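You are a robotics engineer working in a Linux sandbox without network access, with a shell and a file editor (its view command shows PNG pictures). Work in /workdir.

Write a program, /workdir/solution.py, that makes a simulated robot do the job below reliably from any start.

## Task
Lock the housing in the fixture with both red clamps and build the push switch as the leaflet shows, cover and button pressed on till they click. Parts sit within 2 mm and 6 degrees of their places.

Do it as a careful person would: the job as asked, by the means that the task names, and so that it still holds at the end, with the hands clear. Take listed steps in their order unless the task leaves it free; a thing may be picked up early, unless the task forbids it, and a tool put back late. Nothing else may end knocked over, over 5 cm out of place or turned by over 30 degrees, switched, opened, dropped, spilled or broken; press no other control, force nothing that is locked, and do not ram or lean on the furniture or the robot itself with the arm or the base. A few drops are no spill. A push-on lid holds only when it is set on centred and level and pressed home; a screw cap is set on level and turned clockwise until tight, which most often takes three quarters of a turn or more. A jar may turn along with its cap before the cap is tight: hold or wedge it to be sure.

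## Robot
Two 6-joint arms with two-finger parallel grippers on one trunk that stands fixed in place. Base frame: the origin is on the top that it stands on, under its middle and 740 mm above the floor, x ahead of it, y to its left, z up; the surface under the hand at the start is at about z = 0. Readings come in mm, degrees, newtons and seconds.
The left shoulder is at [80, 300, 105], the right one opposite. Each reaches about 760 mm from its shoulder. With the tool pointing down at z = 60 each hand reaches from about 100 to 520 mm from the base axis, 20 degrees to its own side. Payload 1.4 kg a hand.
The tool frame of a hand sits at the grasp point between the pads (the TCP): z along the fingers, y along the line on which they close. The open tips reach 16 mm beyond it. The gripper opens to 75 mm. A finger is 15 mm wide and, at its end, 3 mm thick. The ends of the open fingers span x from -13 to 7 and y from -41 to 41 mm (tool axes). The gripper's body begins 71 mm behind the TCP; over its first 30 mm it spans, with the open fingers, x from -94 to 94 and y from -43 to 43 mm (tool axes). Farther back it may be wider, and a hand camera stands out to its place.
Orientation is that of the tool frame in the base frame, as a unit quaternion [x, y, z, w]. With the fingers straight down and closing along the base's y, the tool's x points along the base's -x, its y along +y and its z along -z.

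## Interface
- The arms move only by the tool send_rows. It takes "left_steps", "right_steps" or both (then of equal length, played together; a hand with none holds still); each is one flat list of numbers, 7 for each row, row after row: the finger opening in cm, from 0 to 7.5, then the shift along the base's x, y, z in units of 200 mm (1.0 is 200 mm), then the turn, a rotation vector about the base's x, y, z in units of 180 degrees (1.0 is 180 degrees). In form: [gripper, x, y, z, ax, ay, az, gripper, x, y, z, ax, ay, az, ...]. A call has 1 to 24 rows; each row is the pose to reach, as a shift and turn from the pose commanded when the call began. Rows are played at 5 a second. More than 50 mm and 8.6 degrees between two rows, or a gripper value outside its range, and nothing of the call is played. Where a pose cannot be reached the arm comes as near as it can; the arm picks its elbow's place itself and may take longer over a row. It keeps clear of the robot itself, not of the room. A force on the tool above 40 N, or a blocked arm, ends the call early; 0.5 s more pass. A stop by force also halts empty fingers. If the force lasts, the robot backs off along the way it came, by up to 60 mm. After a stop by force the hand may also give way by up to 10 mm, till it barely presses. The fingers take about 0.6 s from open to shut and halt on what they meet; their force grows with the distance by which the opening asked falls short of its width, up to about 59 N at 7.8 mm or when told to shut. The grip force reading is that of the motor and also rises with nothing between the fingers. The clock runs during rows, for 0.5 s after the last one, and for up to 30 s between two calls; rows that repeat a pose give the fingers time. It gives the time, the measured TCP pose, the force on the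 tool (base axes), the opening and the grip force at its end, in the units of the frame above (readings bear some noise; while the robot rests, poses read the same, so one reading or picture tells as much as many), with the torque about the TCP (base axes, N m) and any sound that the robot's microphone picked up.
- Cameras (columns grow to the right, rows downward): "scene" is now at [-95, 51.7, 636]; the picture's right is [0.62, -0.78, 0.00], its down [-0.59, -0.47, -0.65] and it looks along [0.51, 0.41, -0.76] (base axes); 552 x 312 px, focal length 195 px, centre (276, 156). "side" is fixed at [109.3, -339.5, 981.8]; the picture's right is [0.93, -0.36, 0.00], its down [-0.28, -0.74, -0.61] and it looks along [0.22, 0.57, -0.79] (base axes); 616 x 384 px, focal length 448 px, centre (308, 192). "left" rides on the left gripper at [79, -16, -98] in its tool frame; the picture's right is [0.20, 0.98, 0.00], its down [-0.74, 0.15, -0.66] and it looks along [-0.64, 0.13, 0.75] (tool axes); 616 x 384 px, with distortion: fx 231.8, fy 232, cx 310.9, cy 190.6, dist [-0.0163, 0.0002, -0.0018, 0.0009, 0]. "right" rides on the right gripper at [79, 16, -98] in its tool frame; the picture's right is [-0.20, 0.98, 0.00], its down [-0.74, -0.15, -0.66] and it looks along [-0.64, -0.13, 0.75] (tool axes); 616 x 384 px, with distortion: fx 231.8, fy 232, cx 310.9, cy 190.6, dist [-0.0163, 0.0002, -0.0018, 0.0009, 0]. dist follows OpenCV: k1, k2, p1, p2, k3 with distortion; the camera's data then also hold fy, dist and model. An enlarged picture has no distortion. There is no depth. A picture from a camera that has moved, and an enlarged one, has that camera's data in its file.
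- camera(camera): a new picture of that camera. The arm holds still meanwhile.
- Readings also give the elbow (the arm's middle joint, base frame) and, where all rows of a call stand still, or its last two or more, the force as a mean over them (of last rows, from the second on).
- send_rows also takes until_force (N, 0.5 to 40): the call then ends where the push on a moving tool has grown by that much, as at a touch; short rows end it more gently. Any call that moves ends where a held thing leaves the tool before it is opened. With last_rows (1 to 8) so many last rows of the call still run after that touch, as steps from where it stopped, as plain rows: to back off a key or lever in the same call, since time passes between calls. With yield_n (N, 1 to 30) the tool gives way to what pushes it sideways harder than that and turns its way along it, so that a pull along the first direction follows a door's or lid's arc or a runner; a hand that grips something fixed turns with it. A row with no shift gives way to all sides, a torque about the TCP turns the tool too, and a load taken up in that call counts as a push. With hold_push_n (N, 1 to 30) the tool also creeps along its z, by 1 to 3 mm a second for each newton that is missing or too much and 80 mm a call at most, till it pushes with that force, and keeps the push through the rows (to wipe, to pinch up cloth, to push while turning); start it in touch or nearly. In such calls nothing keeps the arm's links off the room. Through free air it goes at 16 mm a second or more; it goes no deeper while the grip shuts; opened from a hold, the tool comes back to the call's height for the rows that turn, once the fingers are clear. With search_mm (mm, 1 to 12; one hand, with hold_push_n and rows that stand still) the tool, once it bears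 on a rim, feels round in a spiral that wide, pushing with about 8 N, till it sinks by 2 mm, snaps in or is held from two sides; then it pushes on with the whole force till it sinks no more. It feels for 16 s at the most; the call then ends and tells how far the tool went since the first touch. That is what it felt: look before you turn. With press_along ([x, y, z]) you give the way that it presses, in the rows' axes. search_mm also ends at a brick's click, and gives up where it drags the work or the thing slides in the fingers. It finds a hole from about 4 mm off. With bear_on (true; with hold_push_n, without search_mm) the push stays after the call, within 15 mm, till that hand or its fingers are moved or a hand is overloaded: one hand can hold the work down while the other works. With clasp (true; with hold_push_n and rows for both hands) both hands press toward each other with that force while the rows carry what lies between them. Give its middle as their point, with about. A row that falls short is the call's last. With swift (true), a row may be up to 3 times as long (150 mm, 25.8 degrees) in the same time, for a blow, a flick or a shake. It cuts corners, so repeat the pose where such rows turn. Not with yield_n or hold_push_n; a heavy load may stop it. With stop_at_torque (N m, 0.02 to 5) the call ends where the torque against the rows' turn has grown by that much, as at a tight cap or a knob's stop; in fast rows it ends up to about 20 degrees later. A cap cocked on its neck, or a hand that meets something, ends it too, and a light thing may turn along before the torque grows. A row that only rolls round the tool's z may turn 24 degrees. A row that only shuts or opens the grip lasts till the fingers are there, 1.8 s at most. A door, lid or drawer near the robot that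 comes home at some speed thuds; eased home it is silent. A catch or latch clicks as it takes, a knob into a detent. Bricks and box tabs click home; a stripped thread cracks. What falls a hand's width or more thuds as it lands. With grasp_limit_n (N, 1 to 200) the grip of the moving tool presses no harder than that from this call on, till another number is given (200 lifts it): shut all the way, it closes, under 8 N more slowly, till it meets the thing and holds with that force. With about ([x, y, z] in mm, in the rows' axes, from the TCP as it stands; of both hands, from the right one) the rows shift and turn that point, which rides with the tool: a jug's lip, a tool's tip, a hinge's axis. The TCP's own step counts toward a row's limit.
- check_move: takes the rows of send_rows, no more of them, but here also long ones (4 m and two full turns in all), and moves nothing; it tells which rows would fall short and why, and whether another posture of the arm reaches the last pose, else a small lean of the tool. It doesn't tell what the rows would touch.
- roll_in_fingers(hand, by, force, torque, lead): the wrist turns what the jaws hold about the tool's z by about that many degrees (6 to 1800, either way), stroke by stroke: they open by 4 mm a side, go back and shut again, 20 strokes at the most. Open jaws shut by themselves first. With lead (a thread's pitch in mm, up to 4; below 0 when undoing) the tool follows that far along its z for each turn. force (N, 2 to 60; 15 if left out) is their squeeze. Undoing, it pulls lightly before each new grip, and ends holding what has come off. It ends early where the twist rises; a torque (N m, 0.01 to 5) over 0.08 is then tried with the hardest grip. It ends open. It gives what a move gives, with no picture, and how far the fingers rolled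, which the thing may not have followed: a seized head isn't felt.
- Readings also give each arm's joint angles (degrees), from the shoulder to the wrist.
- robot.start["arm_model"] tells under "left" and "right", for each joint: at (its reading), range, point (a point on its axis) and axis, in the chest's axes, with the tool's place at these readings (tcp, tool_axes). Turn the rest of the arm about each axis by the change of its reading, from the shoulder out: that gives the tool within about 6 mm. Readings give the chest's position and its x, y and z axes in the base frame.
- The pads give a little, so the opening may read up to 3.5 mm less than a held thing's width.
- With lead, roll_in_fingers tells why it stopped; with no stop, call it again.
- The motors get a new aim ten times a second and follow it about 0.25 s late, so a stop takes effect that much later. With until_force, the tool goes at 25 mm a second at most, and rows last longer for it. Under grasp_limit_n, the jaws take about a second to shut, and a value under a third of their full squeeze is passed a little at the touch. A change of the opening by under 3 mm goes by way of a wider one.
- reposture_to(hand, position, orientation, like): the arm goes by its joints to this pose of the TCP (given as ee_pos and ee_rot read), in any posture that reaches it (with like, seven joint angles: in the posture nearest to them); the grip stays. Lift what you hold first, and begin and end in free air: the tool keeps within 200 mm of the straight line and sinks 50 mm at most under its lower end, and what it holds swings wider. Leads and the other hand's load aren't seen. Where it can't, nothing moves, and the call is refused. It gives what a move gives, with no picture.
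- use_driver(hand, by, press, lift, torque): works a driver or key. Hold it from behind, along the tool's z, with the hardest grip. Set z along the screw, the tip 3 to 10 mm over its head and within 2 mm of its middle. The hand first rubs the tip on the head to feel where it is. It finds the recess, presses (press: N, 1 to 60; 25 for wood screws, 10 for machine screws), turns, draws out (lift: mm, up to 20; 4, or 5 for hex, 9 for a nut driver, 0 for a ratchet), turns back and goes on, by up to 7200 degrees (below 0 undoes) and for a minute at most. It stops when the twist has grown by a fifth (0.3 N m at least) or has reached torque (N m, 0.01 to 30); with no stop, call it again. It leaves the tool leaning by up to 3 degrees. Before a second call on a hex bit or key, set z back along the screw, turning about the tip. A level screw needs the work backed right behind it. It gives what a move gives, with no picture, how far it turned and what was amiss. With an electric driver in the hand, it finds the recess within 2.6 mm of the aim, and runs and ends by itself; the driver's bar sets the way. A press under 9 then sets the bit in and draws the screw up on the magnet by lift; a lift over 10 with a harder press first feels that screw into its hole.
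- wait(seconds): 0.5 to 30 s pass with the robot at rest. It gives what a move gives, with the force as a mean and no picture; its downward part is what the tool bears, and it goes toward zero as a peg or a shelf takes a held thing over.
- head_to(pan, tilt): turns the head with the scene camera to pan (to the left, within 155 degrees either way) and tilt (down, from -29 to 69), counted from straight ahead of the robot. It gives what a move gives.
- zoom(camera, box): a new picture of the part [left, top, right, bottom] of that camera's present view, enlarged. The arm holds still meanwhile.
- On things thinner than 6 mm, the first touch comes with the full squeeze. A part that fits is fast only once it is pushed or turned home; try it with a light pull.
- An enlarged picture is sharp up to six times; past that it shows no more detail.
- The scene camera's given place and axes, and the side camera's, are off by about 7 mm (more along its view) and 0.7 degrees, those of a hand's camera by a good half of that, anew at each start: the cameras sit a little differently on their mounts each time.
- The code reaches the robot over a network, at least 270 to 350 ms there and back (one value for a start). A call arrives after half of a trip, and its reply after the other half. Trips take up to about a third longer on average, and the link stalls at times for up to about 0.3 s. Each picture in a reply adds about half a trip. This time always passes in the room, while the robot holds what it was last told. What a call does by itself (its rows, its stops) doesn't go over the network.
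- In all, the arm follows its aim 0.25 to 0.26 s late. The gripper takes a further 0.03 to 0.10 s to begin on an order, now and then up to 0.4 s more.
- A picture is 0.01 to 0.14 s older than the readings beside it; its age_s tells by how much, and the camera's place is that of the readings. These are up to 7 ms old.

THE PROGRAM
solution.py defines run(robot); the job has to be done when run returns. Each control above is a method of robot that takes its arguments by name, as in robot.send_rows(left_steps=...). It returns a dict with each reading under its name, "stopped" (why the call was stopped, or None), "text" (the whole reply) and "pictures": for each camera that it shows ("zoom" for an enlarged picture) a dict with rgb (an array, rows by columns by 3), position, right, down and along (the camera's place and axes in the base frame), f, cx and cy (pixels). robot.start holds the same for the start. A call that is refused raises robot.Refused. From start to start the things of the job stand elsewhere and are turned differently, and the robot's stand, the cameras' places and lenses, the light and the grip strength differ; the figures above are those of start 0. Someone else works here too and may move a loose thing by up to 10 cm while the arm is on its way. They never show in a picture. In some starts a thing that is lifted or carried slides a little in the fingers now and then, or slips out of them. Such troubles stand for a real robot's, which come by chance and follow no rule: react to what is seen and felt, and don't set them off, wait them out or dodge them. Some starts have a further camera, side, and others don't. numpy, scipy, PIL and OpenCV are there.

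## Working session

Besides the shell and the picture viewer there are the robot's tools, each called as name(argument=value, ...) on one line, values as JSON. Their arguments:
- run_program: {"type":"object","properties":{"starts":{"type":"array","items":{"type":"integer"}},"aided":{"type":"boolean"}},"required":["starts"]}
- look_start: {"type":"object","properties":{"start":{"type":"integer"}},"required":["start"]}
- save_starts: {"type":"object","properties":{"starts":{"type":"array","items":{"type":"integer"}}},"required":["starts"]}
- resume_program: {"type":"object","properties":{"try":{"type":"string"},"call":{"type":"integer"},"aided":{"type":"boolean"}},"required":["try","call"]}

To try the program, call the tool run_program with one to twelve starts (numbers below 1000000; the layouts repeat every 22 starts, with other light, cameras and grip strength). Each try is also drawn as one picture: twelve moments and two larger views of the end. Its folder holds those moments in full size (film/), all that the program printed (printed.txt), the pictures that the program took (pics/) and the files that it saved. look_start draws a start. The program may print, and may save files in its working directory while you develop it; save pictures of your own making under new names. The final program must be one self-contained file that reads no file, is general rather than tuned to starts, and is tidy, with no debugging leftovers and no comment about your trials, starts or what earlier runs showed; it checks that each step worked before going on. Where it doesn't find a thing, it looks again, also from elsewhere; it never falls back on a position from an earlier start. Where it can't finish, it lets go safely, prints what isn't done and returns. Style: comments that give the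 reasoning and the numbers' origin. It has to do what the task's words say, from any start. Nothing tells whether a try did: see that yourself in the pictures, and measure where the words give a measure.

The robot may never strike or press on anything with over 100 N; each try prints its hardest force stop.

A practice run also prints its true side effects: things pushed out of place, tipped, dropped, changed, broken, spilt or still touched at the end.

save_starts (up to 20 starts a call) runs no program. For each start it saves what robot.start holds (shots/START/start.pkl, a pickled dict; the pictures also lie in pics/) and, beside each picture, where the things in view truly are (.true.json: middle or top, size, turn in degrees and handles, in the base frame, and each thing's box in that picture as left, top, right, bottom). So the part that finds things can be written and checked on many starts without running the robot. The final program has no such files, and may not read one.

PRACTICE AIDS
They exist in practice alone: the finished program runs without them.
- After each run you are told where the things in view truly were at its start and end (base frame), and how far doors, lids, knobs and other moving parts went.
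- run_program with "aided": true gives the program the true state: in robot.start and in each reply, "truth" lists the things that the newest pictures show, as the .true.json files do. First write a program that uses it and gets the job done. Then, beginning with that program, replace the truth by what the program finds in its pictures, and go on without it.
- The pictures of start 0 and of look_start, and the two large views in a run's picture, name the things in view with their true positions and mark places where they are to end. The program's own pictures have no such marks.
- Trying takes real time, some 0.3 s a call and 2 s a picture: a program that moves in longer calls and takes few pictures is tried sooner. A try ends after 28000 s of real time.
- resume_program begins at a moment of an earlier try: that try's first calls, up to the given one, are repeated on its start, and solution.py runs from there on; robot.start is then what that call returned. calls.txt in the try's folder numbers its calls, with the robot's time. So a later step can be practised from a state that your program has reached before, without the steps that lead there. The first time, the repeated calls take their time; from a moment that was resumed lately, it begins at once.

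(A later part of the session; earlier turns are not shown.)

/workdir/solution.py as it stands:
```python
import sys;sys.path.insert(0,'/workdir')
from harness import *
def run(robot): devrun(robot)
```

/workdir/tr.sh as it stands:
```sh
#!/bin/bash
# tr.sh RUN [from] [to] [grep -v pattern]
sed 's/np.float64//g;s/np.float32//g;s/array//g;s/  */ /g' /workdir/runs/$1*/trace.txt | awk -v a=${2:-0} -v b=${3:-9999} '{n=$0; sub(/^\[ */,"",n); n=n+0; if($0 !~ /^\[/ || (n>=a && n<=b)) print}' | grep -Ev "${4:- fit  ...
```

run_program(starts=[46,50])

```text
start 46: the program ran to its end; ended at 981 s after 417 calls; force stops 0; side effects: none; picture: runs/041_start46/film.png
truly, at the start (base frame, mm): long switch housing middle [644.0, 481.0, 11.0], turned -33.0 degrees; orange mains terminal middle [440.0, 376.0, 13.0], turned -13.0 degrees; green load terminal middle [293.0, 239.0, 13.0], turned 84.0 degrees; contact unit middle [200.0, 350.0, 20.0], turned -30.0 degrees; cord grip middle [160.0, 62.0, 12.0], turned -110.0 degrees; cord grip middle [141.0, 106.0, 12.0], turned 14.0 degrees; switch cover middle [319.0, -12.0, 10.0], turned 61.0 degrees; button cap middle [145.0, -41.0, 8.0], turned 166.0 degrees; left swing clamp middle [406.0, 234.0, 83.0], turned to 0.0 degrees (shut 90.0, open 0.0); right swing clamp middle [289.0, 117.0, 83.0], turned to 0.0 degrees (shut 90.0, open 0.0); leaflet middle [581.0, -19.0, 133.0], turned -141.0 degrees
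truly, at the end (base frame, mm): long switch housing middle [350.0, 174.0, 73.0], turned -135.0 degrees; orange mains terminal middle [369.0, 203.0, 82.0], turned -135.0 degrees; green load terminal middle [321.0, 155.0, 82.0], turned -135.0 degrees; contact unit middle [345.0, 179.0, 89.0], turned -135.0 degrees; cord grip middle [386.0, 186.0, 81.0], turned -135.0 degrees; cord grip middle [338.0, 138.0, 81.0], turned 45.0 degrees; pilot lamp middle [362.0, 161.0, 85.0], turned 116.0 degrees; switch cover middle [350.0, 174.0, 89.0], turned -135.0 degrees; button cap middle [345.0, 179.0, 109.0], turned -145.0 degrees; left swing clamp middle [406.0, 229.0, 83.0], turned to 90.0 degrees (shut 90.0, open 0.0); right swing clamp middle [294.0, 117.0, 83.0], turned to 90.0 degrees (shut 90.0, open 0.0)
truly, parts that move: left swing clamp turns from 90 (shut) to 0 (open) degrees: 0 at the start, 0 to 90 on the way, 90 at the end; right swing clamp turns from 90 (shut) to 0 (open) degrees: 0 at the start, 0 to 90 on the way, 90 at the end
the switch is built and clamped

start 50: the program ran to its end; ended at 899 s after 253 calls; force stops 0; side effects: none; picture: runs/041_start50/film.png
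truly, at the start (base frame, mm): long switch housing middle [463.0, 559.0, 11.0], turned 77.0 degrees; orange mains terminal middle [112.0, 366.0, 13.0], turned -139.0 degrees; green load terminal middle [332.0, -269.0, 13.0], turned 56.0 degrees; contact unit middle [361.0, 154.0, 20.0], turned 23.0 degrees; cord grip middle [388.0, 64.0, 12.0], turned -169.0 degrees; cord grip middle [241.0, -143.0, 12.0], turned 179.0 degrees; pilot lamp middle [75.0, 499.0, 16.0], turned 103.0 degrees; switch cover middle [147.0, 79.0, 10.0], turned 34.0 degrees; button cap middle [303.0, -61.0, 8.0], turned -13.0 degrees; left swing clamp middle [271.0, 253.0, 83.0], turned to 0.0 degrees (shut 90.0, open 0.0); right swing clamp middle [271.0, 87.0, 83.0], turned to 0.0 degrees (shut 90.0, open 0.0); leaflet middle [589.0, 111.0, 133.0], turned -81.0 degrees
truly, at the end (base frame, mm): long switch housing middle [275.0, 170.0, 73.0], turned -90.0 degrees; orange mains terminal middle [112.0, 366.0, 13.0], turned -139.0 degrees; green load terminal middle [332.0, -269.0, 13.0], turned 56.0 degrees; contact unit middle [269.0, 170.0, 89.0], turned -90.0 degrees; cord grip middle [388.0, 64.0, 12.0], turned -169.0 degrees; cord grip middle [241.0, -143.0, 12.0], turned 179.0 degrees; pilot lamp middle [75.0, 499.0, 16.0], turned 103.0 degrees; switch cover middle [147.0, 79.0, 10.0], turned 34.0 degrees; button cap middle [303.0, -61.0, 8.0], turned -13.0 degrees; left swing clamp middle [275.0, 249.0, 83.0], turned to 90.0 degrees (shut 90.0, open 0.0); right swing clamp middle [275.0, 91.0, 83.0], turned to 90.0 degrees (shut 90.0, open 0.0)
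truly, parts that move: left swing clamp turns from 90 (shut) to 0 (open) degrees: 0 at the start, 0 to 90 on the way, 90 at the end; right swing clamp turns from 90 (shut) to 0 (open) degrees: 0 at the start, 0 to 90 on the way, 90 at the end
setback: the left arm reports: out of reach
setback: the left arm reports: out of reach
setback: the left arm would come too near to the robot's body
setback: the left arm would come too near to the robot's body
setback: the left arm reports: out of reach
setback: the left arm reports: out of reach
setback: the left arm would come too near to the robot's body
setback: the left arm reports: out of reach
setback: the left arm reports: out of reach
setback: the left arm would come too near to the robot's body
setback: the left arm reports: out of reach
setback: the left arm reports: out of reach
setback: the left arm would come too near to the robot's body
setback: the left arm reports: out of reach
setback: the left arm reports: out of reach
setback: the left arm would come too near to the robot's body
setback: the left arm reports: out of reach
setback: the left arm would come too near to the robot's body
setback: the left arm reports: out of reach
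setback: the left arm reports: out of reach
setback: the left arm reports: out of reach
setback: the left arm reports: out of reach
setback: the left arm would come too near to the robot's body
setback: the left arm reports: out of reach
not done: orange terminal, green terminal, first cord grip, second cord grip, lamp, cover, button
```

```bash
cd /workdir; W=260 ./tr.sh 041_start50 150 260 " fit | route |hints|inspect|FIND|FOUND|plates|deliver" | head -120; cat parts/25_body.py
```

```text
[151] settle (0.1 -0.4 -1.2 | -1.1 0.6 0.4) -> (0.1 0.2 -0.3 | -0.0 0.3 0.0) in 2
[154] settle (1.0 0.2 0.3 | -0.1 0.1 -0.1) -> (-0.6 0.4 0.2 | 0.1 -0.2 0.1) in 2
[155] entry (0.2 0.4 5.2 | 1.1 -0.7 0.1)
[156] down (-0.4 -0.9 6.8 | -0.1 0.1 0.1) 14.5 []
[157] seen (0.1 -0.5 7.6 | -0.2 -0.2 -0.1)
[161] seat contact unit (0.0 0.3 0.6 | -0.2 -0.2 -0.0)
[161] ADVANCE orange terminal clock 380.9
[161] choice orange terminal 54.5 ('left', '(-0.0 3.9 30.2 | 116.4 -116.4 20.5)', '(1.1 3.6 0.6 | 19.3 -2.5 -18.4)', (44.0))
[161] stroke orange terminal -1.6332519464248598 ('left', '(127.9 342.9 38.1 | 107.2 -91.2 -12.7)', ([ 45., 6., 45., -13., 6., 56.]), ([ 18.23, 103.4 , 0. ]), ([12.94, 22.73, 26.32]))
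[164] TEXT send_rows None left hand out of reach, approached as far as the arm can: row 10 (row 10: the arm would meet the robot's body; short by 19.0 mm and 5.0 degrees)
[164] SETBACK the left arm reports: out of reach 
[165] ADVANCE orange terminal clock 411.1
[165] choice orange terminal 55.9 ('left', '(-0.0 5.7 30.0 | 110.4 -110.4 29.6)', '(1.0 4.2 0.9 | 22.2 -2.5 -14.8)', (44.0))
[165] stroke orange terminal -0.7162455016842841 ('left', '(128.3 342.7 37.9 | -99.0 -125.0 55.7)', ([ 21., -1., 47., -7., -9., -101.]), ([15.63, 88.63, 0. ]), ([12.74, 23.1 , 26.13]))
[169] TEXT send_rows None left hand out of reach, approached as far as the arm can: row 15 (row 15: the arm would meet the robot's body; short by 30.0 mm and 7.0 degrees)
[169] SETBACK the left arm reports: out of reach 
[170] ADVANCE orange terminal clock 438.3
[170] choice orange terminal 55.9 ('left', '(-0.0 5.7 30.0 | 110.4 -110.4 29.6)', '(1.0 4.2 0.9 | 22.2 -2.5 -14.8)', (44.0))
[170] stroke orange terminal 0.023377955808349782 ('left', '(124.1 342.1 39.4 | 99.7 -112.2 -4.5)', ([ 44., -2., 48., -17., 5., 40.]), ([ 18.23, 103.4 , 0. ]), ([14.12, 21.03, 26.06]))
[172] SETBACK the left arm would come too near to the robot's body 
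[173] ADVANCE orange terminal clock 456.3
[173] choice orange terminal 55.9 ('left', '(-0.0 5.7 30.0 | 110.4 -110.4 29.6)', '(1.0 4.2 0.9 | 22.2 -2.5 -14.8)', (44.0))
[173] stroke orange terminal 1.9197147812257054 ('left', '(125.1 345.0 39.0 | 77.5 -116.6 1.4)', ([ 41., 11., 43., -15., 4., 27.]), ([ 18.23, 103.4 , 0. ]), ([13.71, 19.28, 27.24]))
[174] SETBACK the left arm would come too near to the robot's body 
[174] ADVANCE orange terminal clock 456.3
[174] choice orange terminal 55.9 ('left', '(-0.0 5.7 30.0 | 110.4 -110.4 29.6)', '(1.0 4.2 0.9 | 22.2 -2.5 -14.8)', (44.0))
[174] stroke orange terminal 2.186656153384604 ('left', '(129.5 342.4 37.2 | 119.7 -75.9 -19.6)', ([ 46., 5., 46., -11., 7., 71.]), ([ 18.23, 103.4 , 0. ]), ([12.03, 24.08, 25.46]))
[177] TEXT send_rows None left hand out of reach, approached as far as the arm can: row 10 (row 10: the arm would meet the robot's body; short by 14.0 mm and 3.0 degrees)
[177] SETBACK the left arm reports: out of reach 
[178] ADVANCE orange terminal clock 494.9
[178] choice orange terminal 55.9 ('left', '(-0.0 5.7 30.0 | 110.4 -110.4 29.6)', '(1.0 4.2 0.9 | 22.2 -2.5 -14.8)', (44.0))
[178] stroke orange terminal 3.3075485011457024 ('left', '(128.3 342.7 37.9 | -99.0 -125.0 55.7)', ([ 21., -1., 47., -7., -9., -101.]), ([15.63, 88.63, 0. ]), ([12.74, 23.1 , 26.13]))
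[182] TEXT send_rows None left hand out of reach, approached as far as the arm can: row 17 (row 17: the arm would meet the robot's body; short by 32.0 mm and 7.0 degrees)
[182] SETBACK the left arm reports: out of reach 
[183] ADVANCE orange terminal clock 520.6
[183] choice orange terminal 55.9 ('left', '(-0.0 5.7 30.0 | 110.4 -110.4 29.6)', '(1.0 4.2 0.9 | 22.2 -2.5 -14.8)', (44.0))
[183] stroke orange terminal 5.939445817147568 ('left', '(125.1 345.0 39.0 | 77.5 -116.6 1.4)', ([ 41., 11., 43., -15., 4., 27.]), ([ 18.23, 103.4 , 0. ]), ([13.71, 19.28, 27.24]))
[185] SETBACK the left arm would come too near to the robot's body 
[186] ADVANCE orange terminal clock 538.5
[186] choice orange terminal 55.9 ('left', '(-0.0 5.7 30.0 | 110.4 -110.4 29.6)', '(1.0 4.2 0.9 | 22.2 -2.5 -14.8)', (44.0))
[186] stroke orange terminal 6.205322319160599 ('left', '(129.5 342.4 37.2 | 119.7 -75.9 -19.6)', ([ 46., 5., 46., -11., 7., 71.]), ([ 18.23, 103.4 , 0. ]), ([12.03, 24.08, 25.46]))
[189] TEXT send_rows None left hand out of reach, approached as far as the arm can: row 10 (row 10: the arm would meet the robot's body; short by 15.0 mm and 4.0 degrees)
[189] SETBACK the left arm reports: out of reach 
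[190] ADVANCE orange terminal clock 560.5
[190] choice orange terminal 55.9 ('left', '(-0.0 5.7 30.0 | 110.4 -110.4 29.6)', '(1.0 4.2 0.9 | 22.2 -2.5 -14.8)', (44.0))
[190] stroke orange terminal 7.307599622858157 ('left', '(128.3 342.7 37.9 | -99.0 -125.0 55.7)', ([ 21., -1., 47., -7., -9., -101.]), ([15.63, 88.63, 0. ]), ([12.74, 23.1 , 26.13]))
[194] TEXT send_rows None left hand out of reach, approached as far as the arm can: row 17 (row 17: the arm would meet the robot's body; short by 29.0 mm and 6.0 degrees)
[194] SETBACK the left arm reports: out of reach 
[195] ADVANCE orange terminal clock 585.1
[195] choice orange terminal 55.9 ('left', '(-0.0 5.7 30.0 | 110.4 -110.4 29.6)', '(1.0 4.2 0.9 | 22.2 -2.5 -14.8)', (44.0))
[195] stroke orange terminal 7.945287597826109 ('left', '(124.1 342.1 39.4 | 99.7 -112.2 -4.5)', ([ 44., -2., 48., -17., 5., 40.]), ([ 18.23, 103.4 , 0. ]), ([14.12, 21.03, 26.06]))
[197] SETBACK the left arm would come too near to the robot's body 
[198] ADVANCE orange terminal clock 601.1
[198] choice orange terminal 55.9 ('left', '(-0.0 5.7 30.0 | 110.4 -110.4 29.6)', '(1.0 4.2 0.9 | 22.2 -2.5 -14.8)', (44.0))
[198] stroke orange terminal 10.480456445491866 ('left', '(129.5 342.4 37.2 | 119.7 -75.9 -19.6)', ([ 46., 5., 46., -11., 7., 71.]), ([ 18.23, 103.4 , 0. ]), ([12.03, 24.08, 25.46]))
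[201] TEXT send_rows None left hand out of reach, approached as far as the arm can: row 10 (row 10: the arm would meet the robot's body; short by 12.0 mm and 3.0 degrees)
[201] SETBACK the left arm reports: out of reach 
[202] ADVANCE orange terminal clock 626.9
[202] choice orange terminal 55.9 ('left', '(-0.0 5.7 30.0 | 110.4 -110.4 29.6)', '(1.0 4.2 0.9 | 22.2 -2.5 -14.8)', (44.0))
[202] stroke orange terminal 11.307599704127092 ('left', '(128.3 342.7 37.9 | -99.0 -125.0 55.7)', ([ 21., -1., 47., -7., -9., -101.]), ([15.63, 88.63, 0. ]), ([12.74, 23.1 , 26.13]))
[206] TEXT send_rows None left hand out of reach, approached as far as the arm can: row 17 (row 17: the arm would meet the robot's body; short by 30.0 mm and 6.0 degrees)
[206] SETBACK the left arm reports: out of reach 
[207] ADVANCE orange terminal clock 654.5
[207] choice orange terminal 55.9 ('left', '(-0.0 5.7 30.0 | 110.4 -110.4 29.6)', '(1.0 4.2 0.9 | 22.2 -2.5 -14.8)', (44.0))
[207] stroke orange terminal 11.664833517947569 ('left', '(125.1 345.0 39.0 | 77.5 -116.6 1.4)', ([ 41., 11., 43., -15., 4., 27.]), ([ 18.23, 103.4 , 0. ]), ([13.71, 19.28, 27.24]))
[209] SETBACK the left arm would come too near to the robot's body 
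[210] ADVANCE orange terminal clock 669.8
[210] choice orange terminal 55.9 ('left', '(-0.0 5.7 30.0 | 110.4 -110.4 29.6)', '(1.0 4.2 0.9 | 22.2 -2.5 -14.8)', (44.0))
[210] stroke orange terminal 13.173483823667334 ('left', '(127.9 342.9 38.1 | 107.2 -91.2 -12.7)', ([ 45., 7., 45., -13., 6., 56.]), ([ 18.23, 103.4 , 0. ]), ([12.94, 22.73, 26.32]))
[213] TEXT send_rows None left hand out of reach, approached as far as the arm can: row 9 (row 9: the arm would meet the robot's body; short by 16.0 mm and 4.0 degrees)
[213] SETBACK the left arm reports: out of reach 
[214] ADVANCE orange terminal clock 690.4
[214] choice orange terminal 55.9 ('left', '(-0.0 5.7 30.0 | 110.4 -110.4 29.6)', '(1.0 4.2 0.9 | 22.2 -2.5 -14.8)', (44.0))
[214] stroke orange terminal 15.307599704256777 ('left', '(128.3 342.7 37.9 | -99.0 -125.0 55.7)', ([ 21., -1., 47., -7., -9., -101.]), ([15.63, 88.63, 0. ]), ([12.74, 23.1 , 26.13]))
[218] TEXT send_rows None left hand out of reach, approached as far as the arm can: row 15 (row 15: the arm would meet the robot's body; short by 33.0 mm and 7.0 degrees)
[218] SETBACK the left arm reports: out of reach 
[219] ADVANCE orange terminal clock 716.5
[219] choice orange terminal 55.9 ('left', '(-0.0 5.7 30.0 | 110.4 -110.4 29.6)', '(1.0 4.2 0.9 | 22.2 -2.5 -14.8)', (44.0))
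[219] stroke orange terminal 15.584553291569167 ('left', '(124.1 342.1 39.4 | 99.7 -112.2 -4.5)', ([ 44., -2., 48., -17., 5., 40.]), ([ 18.23, 103.4 , 0. ]), ([14.12, 21.03, 26.06]))
[221] SETBACK the left arm would come too near to the robot's body 
[221] ADVANCE orange terminal clock 729.7
[221] choice orange terminal 55.9 ('left', '(-0.0 5.7 30.0 | 110.4 -110.4 29.6)', '(1.0 4.2 0.9 | 22.2 -2.5 -14.8)', (44.0))
[221] stroke orange terminal 16.922936199626307 ('left', '(129.5 342.4 37.2 | 119.7 -75.9 -19.6)', ([ 46., 5., 46., -11., 7., 71.]), ([ 18.23, 103.4 , 0. ]), ([12.03, 24.08, 25.46]))
[224] TEXT send_rows None left hand out of reach, approached as far as the arm can: row 17 (row 17: the arm would meet the robot's body; short by 12.0 mm and 3.0 degrees)
[224] SETBACK the left arm reports: out of reach 
[225] ADVANCE orange terminal clock 758.0
[225] choice orange terminal 55.9 ('left', '(-0.0 5.7 30.0 | 110.4 -110.4 29.6)', '(1.0 4.2 0.9 | 22.2 -2.5 -14.8)', (44.0))
[225] stroke orange terminal 17.71929156875433 ('left', '(125.1 345.0 39.0 | 77.5 -116.6 1.4)', ([ 41., 11., 43., -15., 4., 27.]), ([ 18.23, 103.4 , 0. ]), ([13.71, 19.28, 27.24]))
[227] SETBACK the left arm would come too near to the robot's body 
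[229] TEXT send_rows None left hand out of reach, approached as far as the arm can: row 5 (row 5: joint 4 at its end (1 is at the shoulder); short by 6.0 mm and 1.0 degrees)
[229] SETBACK the left arm reports: out of reach 
[229] ADVANCE orange terminal clock 775.7
[229] choice orange terminal 55.9 ('left', '(-0.0 5.7 30.0 | 110.4 -110.4 29.6)', '(1.0 4.2 0.9 | 22.2 -2.5 -14.8)', (44.0))
[229] stroke orange terminal 19.307599704259367 ('left', '(128.3 342.7 37.9 | -99.0 -125.0 55.7)', ([ 21., -1., 47., -7., -9., -101.]), ([15.63, 88.63, 0. ]), ([12.74, 23.1 , 26.13]))
[233] TEXT send_rows None left hand out of reach, approached as far as the arm can: row 11 (row 11: the arm would meet the robot's body; short by 30.0 mm and 6.0 degrees)
[233] SETBACK the left arm reports: out of reach 
[234] ADVANCE orange terminal clock 802.1
[234] choice orange terminal 55.9 ('left', '(-0.0 5.7 30.0 | 110.4 -110.4 29.6)', '(1.0 4.2 0.9 | 22.2 -2.5 -14.8)', (44.0))
[234] stroke orange terminal 20.962390966750228 ('left', '(129.5 342.4 37.2 | 119.7 -75.9 -19.6)', ([ 46., 5., 46., -11., 7., 71.]), ([ 18.23, 103.4 , 0. ]), ([12.03, 24.08, 25.46]))
[238] TEXT send_rows None left hand out of reach, approached as far as the arm can: row 17 (row 17: the arm would meet the robot's body; short by 16.0 mm and 4.0 degrees)
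[238] SETBACK the left arm reports: out of reach 
[239] ADVANCE orange terminal clock 828.4
[239] choice orange terminal 55.9 ('left', '(-0.0 5.7 30.0 | 110.4 -110.4 29.6)', '(1.0 4.2 0.9 | 22.2 -2.5 -14.8)', (44.0))
[239] stroke orange terminal 23.307599704259438 ('left', '(128.3 342.7 37.9 | -99.0 -125.0 55.7)', ([ 21., -1., 47., -7., -9., -101.]), ([15.63, 88.63, 0. ]), ([12.74, 23.1 , 26.13]))
[243] TEXT send_rows None left hand out of reach, approached as far as the arm can: row 17 (row 17: the arm would meet the robot's body; short by 29.0 mm and 6.0 degrees)
[243] SETBACK the left arm reports: out of reach 
[244] ADVANCE orange terminal clock 854.5
[244] choice orange terminal 55.9 ('left', '(-0.0 5.7 30.0 | 110.4 -110.4 29.6)', '(1.0 4.2 0.9 | 22.2 -2.5 -14.8)', (44.0))
[244] stroke orange terminal 23.50669082902865 ('left', '(124.1 342.1 39.4 | 99.7 -112.2 -4.5)', ([ 44., -2., 48., -17., 5., 40.]), ([ 18.23, 103.4 , 0. ]), ([14.12, 21.03, 26.06]))
[246] SETBACK the left arm would come too near to the robot's body 
[247] ADVANCE orange terminal clock 872.6
[247] choice orange terminal 55.9 ('left', '(-0.0 5.7 30.0 | 110.4 -110.4 29.6)', '(1.0 4.2 0.9 | 22.2 -2.5 -14.8)', (44.0))
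[247] stroke orange terminal 25.23752680880068 ('left', '(129.5 342.4 37.2 | 119.7 -75.9 -19.6)', ([ 46., 5., 46., -11., 7., 71.]), ([ 18.23, 103.4 , 0. ]), ([12.03, 24.08, 25.46]))
[250] TEXT send_rows None left hand out of reach, approached as far as the arm can: row 10 (row 10: the arm would meet the robot's body; short by 15.0 mm and 4.0 degrees)
[250] SETBACK the left arm reports: out of reach 
[253] END clock 899.2
# ======================================================================================
# The robot's build.  Lengths are those of robot.start["arm_model"]; joints count from the upright
# upper arm, the level forearm and the hand that points straight down.
# ======================================================================================

SIDES = {"left": 1, "right": -1}
OTHER = {"left": "right", "right": "left"}
UPPER_ARM, FOREARM, WRIST = 264.0, (245.0, 60.0), 74.0
TOOL_OFFSET = np.array([44.0, 0.0, 166.3])          # from the wrist to the TCP, in tool axes
DOWN = np.diag([-1.0, 1.0, -1.0])
JOINT_AXES = (2, 1, 1, 1, 0, 2)
# The ranges less 2 degrees; shoulder and elbow also keep the arm well away from its singular postures.
JOINT_LOW = np.array([-148, -52, -67, -178, -88, -118.0])
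JOINT_HIGH = np.array([148, 118, 85, -2, 88, 118.0])
FOLDED = np.array([0, -44, 22, -22, 0, 0.0])        # the hand is then 220 mm up, close to its shoulder
TIP = 15.4                                          # the fingertips lie this far beyond the TCP
FULL_OPENING = 75.0


def shoulder(side):
    return np.array([60.0, 300.0 * SIDES[side], 105.0])


def reach_of(points):
    """Level distance from the nearer shoulder."""
    return np.min([np.linalg.norm((points - shoulder(side))[..., :2], axis=-1) for side in SIDES], 0)


def link_frames(side, joints):
    """Frames of the six links and of the tool, for one set of joint angles or an array of them."""
    angles = np.radians(np.asarray(joints, float))
    origins = (shoulder(side), (20, 0, 0), (0, 0, UPPER_ARM), (FOREARM[0], 0, FOREARM[1]), (0, 0, -WRIST), (0, 0, 0))
    frames, T = [], np.eye(4)
    for j, (axis, origin) in enumerate(zip(JOINT_AXES, origins)):
        a, b = (axis + 1) % 3, (axis + 2) % 3
        step = np.tile(pose(None, origin), angles.shape[:-1] + (1, 1))
        step[..., a, a] = step[..., b, b] = np.cos(angles[..., j])
        step[..., b, a] = np.sin(angles[..., j])
        step[..., a, b] = -step[..., b, a]
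        T = T @ step
        frames.append(T)
    return frames + [T @ pose(DOWN, DOWN @ TOOL_OFFSET)]


def tool_frame(side, joints):
    return link_frames(side, joints)[-1]


def joints_at(side, T):
    """Joint angles (elbow up) for one tool pose or an array of them; NaN where it is too far."""
    R = T[..., :3, :3]
    w = T[..., :3, 3] - R @ TOOL_OFFSET - shoulder(side)
    heading = np.arctan2(w[..., 1], w[..., 0])
    c, s = np.cos(heading)[..., None], np.sin(heading)[..., None]
    M = R @ DOWN
    ahead, aside = c * M[..., 0, :] + s * M[..., 1, :], c * M[..., 1, :] - s * M[..., 0, :]
    pitch = np.arctan2(ahead[..., 2], M[..., 2, 2])
    r = np.hypot(w[..., 0], w[..., 1]) + WRIST * np.sin(pitch) - 20
    z = w[..., 2] + WRIST * np.cos(pitch)
    span, fore = np.hypot(r, z), np.hypot(*FOREARM)
    with np.errstate(invalid="ignore"):
        lean = np.pi / 2 - np.arctan2(z, r) - np.arccos((span ** 2 + UPPER_ARM ** 2 - fore ** 2) / (2 * span * UPPER_ARM))
        elbow = (np.pi / 2 + np.arctan2(FOREARM[1], FOREARM[0])
                 - np.arccos((UPPER_ARM ** 2 + fore ** 2 - span ** 2) / (2 * UPPER_ARM * fore)))
    return np.degrees(np.stack([heading, lean, elbow, pitch - lean - elbow, np.arcsin(np.clip(-aside[..., 2], -1, 1)),
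                                np.arctan2(aside[..., 0], aside[..., 1])], -1))


def joint_room(joints):
    """Degrees left to the nearest end of a joint."""
    return np.nan_to_num(np.minimum(joints - JOINT_LOW, JOINT_HIGH - joints).min(-1), nan=-99)


# Cross-sections of a finger as (z, x of its back edge, thickness); its straight edge lies at x = 6.
FINGER = ((TIP, -6, 2.8), (-10, -26, 7.3), (-22, -42, 12.5), (-52, -95, 27))


def finger_section(section, opening, finger):
    z, back, thickness = section
    return [(x, finger * (opening / 2 + t), z) for x in (6, back) for t in (0, thickness)]


def finger_solids(opening):
    return [hull(finger_section(a, opening, finger) + finger_section(b, opening, finger))
            for finger in (-1, 1) for a, b in zip(FINGER, FINGER[1:])]


def finger_shape(opening):
    """The edges near the fingertips that a hand camera sees as an outline."""
    shape = Shape(1.0)
    for finger in (-1, 1):
        cap, tip, kink, front, heel, back = (np.array([x, finger * (opening / 2 + t), z]) for x, t, z in (
            (6.45, 0.94, 14.43), (5.87, 2.82, 15.06), (5.96, 7.14, -9.24), (6, 0, 15.35), (-5.9, 0, 15.2), (-26, 0, -10.46)))
        for a, b, normal in ((cap, tip, (1, 0, 0)), (tip, kink, (1, 0, 0)),
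                             (front, heel, (0, -finger, 0)), (heel, back, (0, -finger, 0))):
            shape.edge(a, b, normal, normal)
    return shape


def camera_corners(camera):
    """The hand camera is a 28 mm cube behind its lens."""
    return apply(camera, [(x, y, z) for x in (-14, 14) for y in (-14, 14) for z in (-28, 0)])


def hand_balls(opening, camera):
    """The hand as balls (x, y, z, radius) in the tool frame; they lie closest at the fingertips."""
    zs, backs, thicknesses = np.array(FINGER)[::-1].T
    points = []
    for z in (TIP, 12, 8, 3, -3, -10, -20, -31, -42, -52):
        back, thickness = np.interp(z, zs, backs), np.interp(z, zs, thicknesses)
        for x in np.linspace(back, 6, 3 if z > -15 else 5):
            points += [(x, finger * (opening / 2 + t), z) for finger in (-1, 1) for t in (0, thickness)]
    rail = max(50, opening / 2 + 33)
    points += [(x, y, z) for x in (-98, -46, 6) for y in (-rail, 0, rail) for z in (-55, -85)]
    points += list(camera_corners(camera))
    balls = [(*p, 0) for p in points] + [(x, camera[1, 3] * (x + 44) / 123, -115, 9) for x in (0, 25, 50)]
    balls = np.array(balls + [(-44, 0, z, 34) for z in (-110, -140, -166, -200, -240)])
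    balls[:, 3] += 0.05 * np.maximum(np.linalg.norm(balls[:, :3] - (0, 0, TIP), axis=1) - 30, 0)    # for 3 degrees of error
    return balls


def carried(frames, balls):
    """The middles of balls that ride with each of some frames."""
    return np.einsum("nij,mj->nmi", frames[:, :3, :3], balls[:, :3]) + frames[:, None, :3, 3]


# Balls round the forearm, in its own frame.
FOREARM_BALLS = np.array([(0, 0, 0, 48)] + [(x, 0, 60, 42) for x in (45, 95, 145, 195, 245)], float)


def arm_solids(side, joints, opening, camera):
    """One arm as convex bodies, as it hides things and stands in the other arm's way."""
    _, upper, fore, wrist, _, _, tool = link_frames(side, joints)
    rail = max(50, opening / 2 + 33)
    hand = finger_solids(opening) + [block((-98, 8), (-rail, rail), (-90, -52)), block((-78, -10), (-34, 34), (-200, -85)),
                                     block((-20, 85), sorted((0, 1.4 * camera[1, 3])), (-124, -106)), hull(camera_corners(camera))]
    return [solid.moved(tool) for solid in hand] + [
        block((-36, 36), (-38, 38), (-30, UPPER_ARM + 36)).moved(upper),
        block((-36, 275), (-38, 38), (15, 98)).moved(fore), block((-42, 70), (-42, 42), (-120, 30)).moved(wrist)]


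def column(x, y, radius, bottom, top):
    turns = np.radians(np.arange(0, 360, 30))
    return hull([(x + radius * np.cos(a), y + radius * np.sin(a), z) for a in turns for z in (bottom, top)])


# The pole that leans back from the origin up to the head, and the arms' bases with their plates.
STAND = [column(0, 0, 52, 0, 14), column(0, 0, 44, 0, 60),
         hull(np.r_[column(0, 0, 24, 0, 1).corners, column(-140, 0, 24, 450, 451).corners]),
         *[column(65, y, 50, 0, 142) for y in (-300, 300)], *[block((23, 97), (y - 101, y + 101), (0, 4)) for y in (-300, 300)]]
# The robot refuses to bring a hand into these capsules (two ends and a radius).
# They were measured with check_move and are right to about 10 mm.
GUARDS = [((0, 0, 0), (0, 0, 35), 54), ((0, 0, 0), (-140, 0, 450), 34), *[((70, y - 78, 40), (70, y + 78, 40), 38) for y in (-300, 300)]]
UPPER_ARM_GUARD = 42
```

View /workdir/runs/041_start50/film.png

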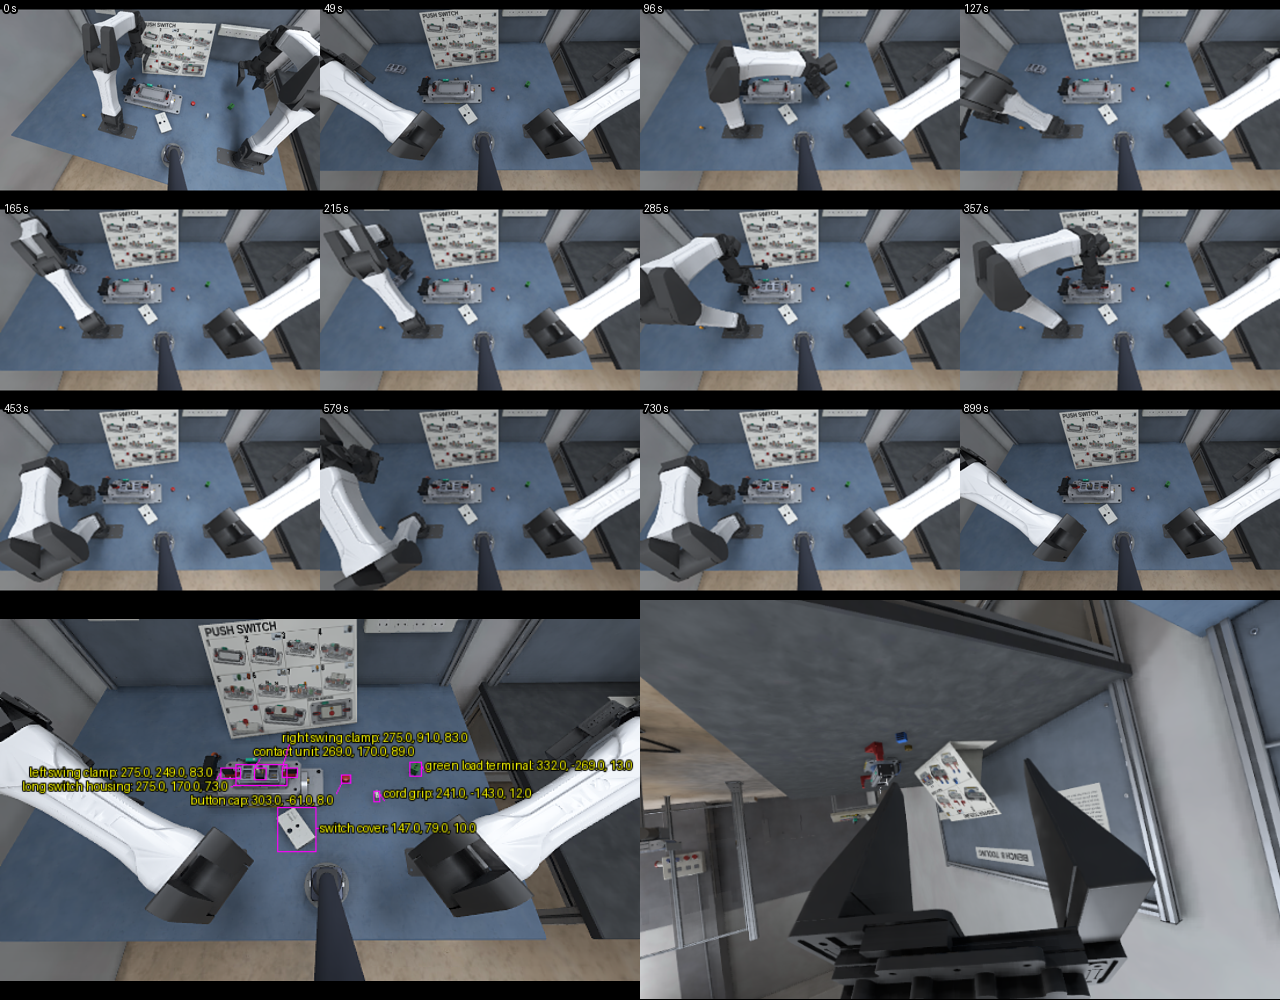

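```bash
cd /workdir; sed -n 158,182p runs/041_start50/calls.txt | cut -c1-260; ls runs/ | tr '\n' ' '; ls runs/041_start50 | head -50 | tr '\n' ' '; cat lib.py; grep -l "built and clamped" runs/*/printed.txt | tr '\n' ' '
```

```text
158 377.1 s send_rows
159 378.6 s send_rows
160 380.9 s send_rows
161 381.2 s zoom
162 400.2 s check_move
163 405.8 s send_rows
164 408.6 s send_rows
165 411.1 s send_rows
166 425.4 s reposture_to
167 426.0 s check_move
168 431.9 s send_rows
169 435.8 s send_rows
170 438.3 s send_rows
171 453.1 s reposture_to
172 453.8 s check_move
173 456.3 s send_rows
174 470.2 s check_move
175 484.0 s check_move
176 489.6 s send_rows
177 492.5 s send_rows
178 494.9 s send_rows
179 507.6 s reposture_to
180 508.3 s check_move
181 513.9 s send_rows
182 518.1 s send_rows
002_start1 004_start0 005_start0 006_start0 007_start0 008_start0 009_start0 010_start0 011_start0 011_start1 011_start10 011_start2 011_start3 011_start4 011_start5 011_start6 011_start7 011_start8 011_start9 012_start11 012_start12 012_start13 012_start14 012_start15 012_start16 012_start17 012_start18 012_start19 012_start20 012_start21 013_start0 014_start13 015_start0 015_start13 016_start13 016_start2 017_start13 018_start9 019_start9 020_start9 021_start9 022_start9 023_start9 024_start9 025_start9 026_start9 027_start9 028_start9 029_start9 030_start0 030_start13 031_start13 032_start0 032_start9 033_start10 033_start18 033_start20 034_start4 035_start10 035_start16 035_start18 035_start20 035_start21 035_start8 036_start0 037_start1 037_start8 038_start44 038_start46 038_start47 038_start48 038_start49 038_start50 038_start51 038_start53 041_start46 041_start50 calls.txt cp_060.pkl cp_073.pkl cp_080.pkl cp_088.pkl cp_109.pkl cp_120.pkl cp_134.pkl cp_141.pkl cp_161.pkl cp_165.pkl cp_170.pkl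 cp_173.pkl cp_174.pkl cp_178.pkl cp_183.pkl cp_186.pkl cp_190.pkl cp_195.pkl cp_198.pkl cp_202.pkl cp_207.pkl cp_210.pkl cp_214.pkl cp_219.pkl cp_221.pkl cp_225.pkl cp_229.pkl cp_234.pkl cp_239.pkl cp_244.pkl cp_247.pkl film film.png fits pics printed.txt solution.py trace.txt import sys,json,glob,pickle,time;sys.path.insert(0,'/workdir/src')
for f in sorted(glob.glob('/workdir/parts/*.py')): exec(compile(open(f).read(),f,'exec'))
from dev import readlog
np.set_printoptions(precision=2,suppress=True,linewidth=170)
LAY={int(k):v for k,v in json.load(open('/workdir/layouts.json')).items()}
def truepose(s,name):
    if name=='fixture':
        a,b=[np.array(next(t for t in LAY[s] if t['name'].startswith(n))['pivot']) for n in('left sw','right sw')]
        return [upright(*((a+b)/2)[:2],np.degrees(np.arctan2(*(b-a)[1::-1])))]
    return [upright(*t['centre'][:2],t['yaw']) for t in LAY[s] if name in t['name'] and 'yaw' in t]
def scenepics(s):
    L=readlog(glob.glob(f'/workdir/runs/01[12]_start{s}')[0])
    return [r['pictures']['scene'] for n,k,r in L if n=='camera'][0],[r['pictures']['zoom'] for n,k,r in L if n=='zoom'],L
def mosaic(s):
    full,Z,L=scenepics(s);Z=Z[:9];T=[]
    for k,p in enumerate(Z):
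        ref=full['rgb'][k//3*104:k//3*104+104,k%3*184:k%3*184+184].astype(float);sm=cv2.resize(p['rgb'],(184,104),interpolation=cv2.INTER_AREA).astype(float)
        T.append(np.clip(p['rgb']*np.median((ref+1)/(sm+1),(0,1)),0,255).astype('uint8'))
    return View({**Z[0],'rgb':np.vstack([np.hstack(T[j*3:j*3+3]) for j in range(3)])})
def draw(view,shape,T,others=(),k=2,col=(0,255,255),im=None):
    if im is None: im=cv2.resize(view.rgb[:,:,::-1],None,fx=k,fy=k,interpolation=cv2.INTER_CUBIC)
    seen=seen_samples(view,shape,T,others)
    if seen.sum()==0: return im
    uv,n,J,sp=view.edges_of(shape,T,seen);o,sure=view.nearest_edges(uv,n,.8)
    for (u,v),s in zip((uv+.5)*k-.5,sure): cv2.circle(im,(int(round(u*8)),int(round(v*8))),6,col if s>.4 else (255,0,255),-1,cv2.LINE_AA,3)
    return im
def drawsolid(view,solid,im,k=2,col=(0,255,0)):
    uv=(view.project(solid.corners)+.5)*k-.5
    cv2.polylines(im,[cv2.convexHull(np.round(uv).astype(np.int32))],True,col,1,cv2.LINE_AA)
def crop(im,view,P,k,w,h):
    u,v=(view.project(np.array(P,float))*k).astype(int);im=cv2.copyMakeBorder(im,h,h,w,w,cv2.BORDER_CONSTANT);u=np.clip(u,0,im.shape[1]-2*w);v=np.clip(v,0,im.shape[0]-2*h);return im[v+h-h//2:v+h+h-h//2,u+w-w//2:u+w+w-w//2]
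def loadfit(f):
    d=pickle.load(open(f,'rb'));rgb=cv2.imdecode(d['rgb'],1)
    v=View(dict(rgb=rgb,f=d['f'],cx=d['centre'][0]+.5,cy=d['centre'][1]+.5,right=d['T'][:3,0],down=d['T'][:3,1],along=d['T'][:3,2],position=d['T'][:3,3]))
    return v,d
def fmt(T): return '(%.1f %.1f %.1f | %.1f %.1f %.1f)'%tuple(to_twist(T))
runs/035_start10/printed.txt runs/035_start16/printed.txt runs/035_start18/printed.txt runs/035_start20/printed.txt runs/035_start21/printed.txt runs/037_start1/printed.txt runs/037_start8/printed.txt runs/038_start44/printed.txt runs/038_start47/printed.txt runs/038_start48/printed.txt runs/038_start49/printed.txt runs/038_start51/printed.txt runs/038_start53/printed.txt runs/041_start46/printed.txt 
```

```bash
cd /workdir; cat t14.py; ls src
```

```text
from t12 import *
lib.say=print
for s,k in [a.split(':') for a in sys.argv[1:]]:
    n=next(p for p in PARTS if p.startswith(k));J=setup(int(s),n);t=time.time();print(s,n,fmt(J.pose(n)));J.choose_stroke(n);print(time.time()-t)
__pycache__
camutil.py
dev.py
explore_base.py
kin.py
vis.py
```

```bash
cd /workdir; for r in 022 023 024 025 026; do echo == $r; ls runs/${r}_start9 | tr '\n' ' '; head -c 900 runs/${r}_start9/printed.txt; done; cat runs/025_start9/solution.py | head -60
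```

```text
== 022
calls.txt film film.png pics printed.txt solution.py trace.txt left hand would fall short: row 10, 11, 12 (row 10: the arm would meet the robot's body; short by 11.0 mm and 0.0 degrees; no clear posture reaches the last pose from here; it does with the tool turned by [14.0, 4.0, 0.0] degrees about the base axes) 0.6074707508087158
left hand would fall short: row 10, 11, 12 (row 10: the arm would meet the robot's body; short by 11.0 mm and 0.0 degrees; no clear posture reaches the last pose from here; it does with the tool turned by [14.0, 4.0, 0.0] degrees about the base axes) 0.39032673835754395
left hand would fall short: row 9, 10, 11, 12, 13, 14, 15, 16, 17, 18, 19, 20, 21, 22, 23 (row 9: the arm would meet the robot's body; short by 4.0 mm and 0.0 degrees; no clear posture reaches the last pose from here) 0.5309975147247314 dict_keys(['stopped', 'text', 'left hand would fall short', 'pictures'])
left hand would fall short: row 2, 3, 4, 5, 6, 7 == 023
calls.txt film film.png pics printed.txt probe.pkl solution.py trace.txt == 024
calls.txt film film.png fits pics printed.txt solution.py trace.txt == 025
calls.txt film film.png pics printed.txt solution.py trace.txt  -110:   --     --     --     --     --     --     --     --  
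 -100:   --     --     --     --     --     --     --     --  
  -90:   --     --     --     --     --     --     --     --  
  -80:   --     --     --     --     --     --     --     --  
  -70:   --     --     --     --     --     --     --     --  
  -60:   --     --     --     --     --     --     --     --  
  -45:   --     --     --     --     --     --     --     --  
  -30:   --     --     --     --     --     --     --     --  
  -15:   --     --     --     --     --     --     --     --  
    0:   --     --     --     --     --     --     --     --  
   30:   --     --     --     --     --     --     --     --  
   60:   --     --     --     --     --     --     --     --  
   80:   --     --     --     --     --     --     --     --  
   90:   --     --     --     --     --     --     --     --  
  100:   --     --== 026
calls.txt film film.png pics printed.txt solution.py trace.txt  -110:    70     70     70     70     70     70     70     70 
 -100:    48     48     48     48     48     48     48     48 
  -90:   354    346    341    335    312    268    224  <  30 
  -80:    91    101    105    113    119    119  <  30  <  30 
  -70:    88     94     97    105    111    111  <  30  <  30 
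  -60:    87     85     85     91     98     97  <  30  <  30 
  -45:    88     85     84     80     79     78  <  30  <  30 
  -30:    88     86     84     81     80     78  <  30  <  30 
  -15:    87     85     84     81     79     78  <  30  <  30 
    0:    87     85     83     79     79     78  <  30  <  30 
   30:    87     85     83     79     79     78  <  30  <  30 
   60:    88     86     84     88     93     93  <  30  <  30 
   80:    91     97    102    109    115  <  30  <  30  <  30 
   90:    91     99    105    111    118    118  <  30  <  30 
  100:    89     9import sys,re;sys.path.insert(0,'/workdir')
from harness import *
def run(robot):
    r=wrap_robot(robot);cell=Handling(r);seed(cell,9);arm=cell.arms['left']
    cell.park(cell.arms['right']);cell.travel(arm,np.array([0,0,-10,-10,0,0.]));arm.set_fingers(0)
    O=tool_frame('left',arm.command)
    def rows(Ts,grip):
        out=[]
        for T in Ts: out+=[grip,*(T-O)[:3,3]/200,*(Rotation.from_matrix(T[:3,:3]@O[:3,:3].T).as_rotvec()/np.pi)]
        return [float(v) for v in out]
    for h in (-110,-100,-90,-80,-70,-60,-45,-30,-15,0,30,60,80,90,100):
        line=f'{h:5d}:'
        for z in (-10,2,10,20,30,45,60,80):
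            R=rot_z(h)@rot_y(45)@DOWN;rs=np.arange(240,20,-10)
            Ts=np.array([pose(R,np.array([60,300,z])+rot_z(h)@[x,0,0])@shift(z=-TIP) for x in rs]);J=joints_at('left',Ts)
            ok=(joint_room(J)>-1).cumprod().sum()
            if ok<2: line+='   --  ';continue
            pre=[tool_frame('left',[h/2,10,10,-10,0,0]),tool_frame('left',[h,20,20,-10,0,0])]
            t=robot.check_move(left_steps=rows(pre+list(Ts[:ok]),0))['text']
            g=re.search(r'row (\d+): the arm would meet the robot.s body; short by ([\d.]+) mm',t)
            line+=f' {rs[int(g[1])-3]+float(g[2]):5.0f} ' if g else f' <{rs[ok-1]:4d} '
        print(line)
```

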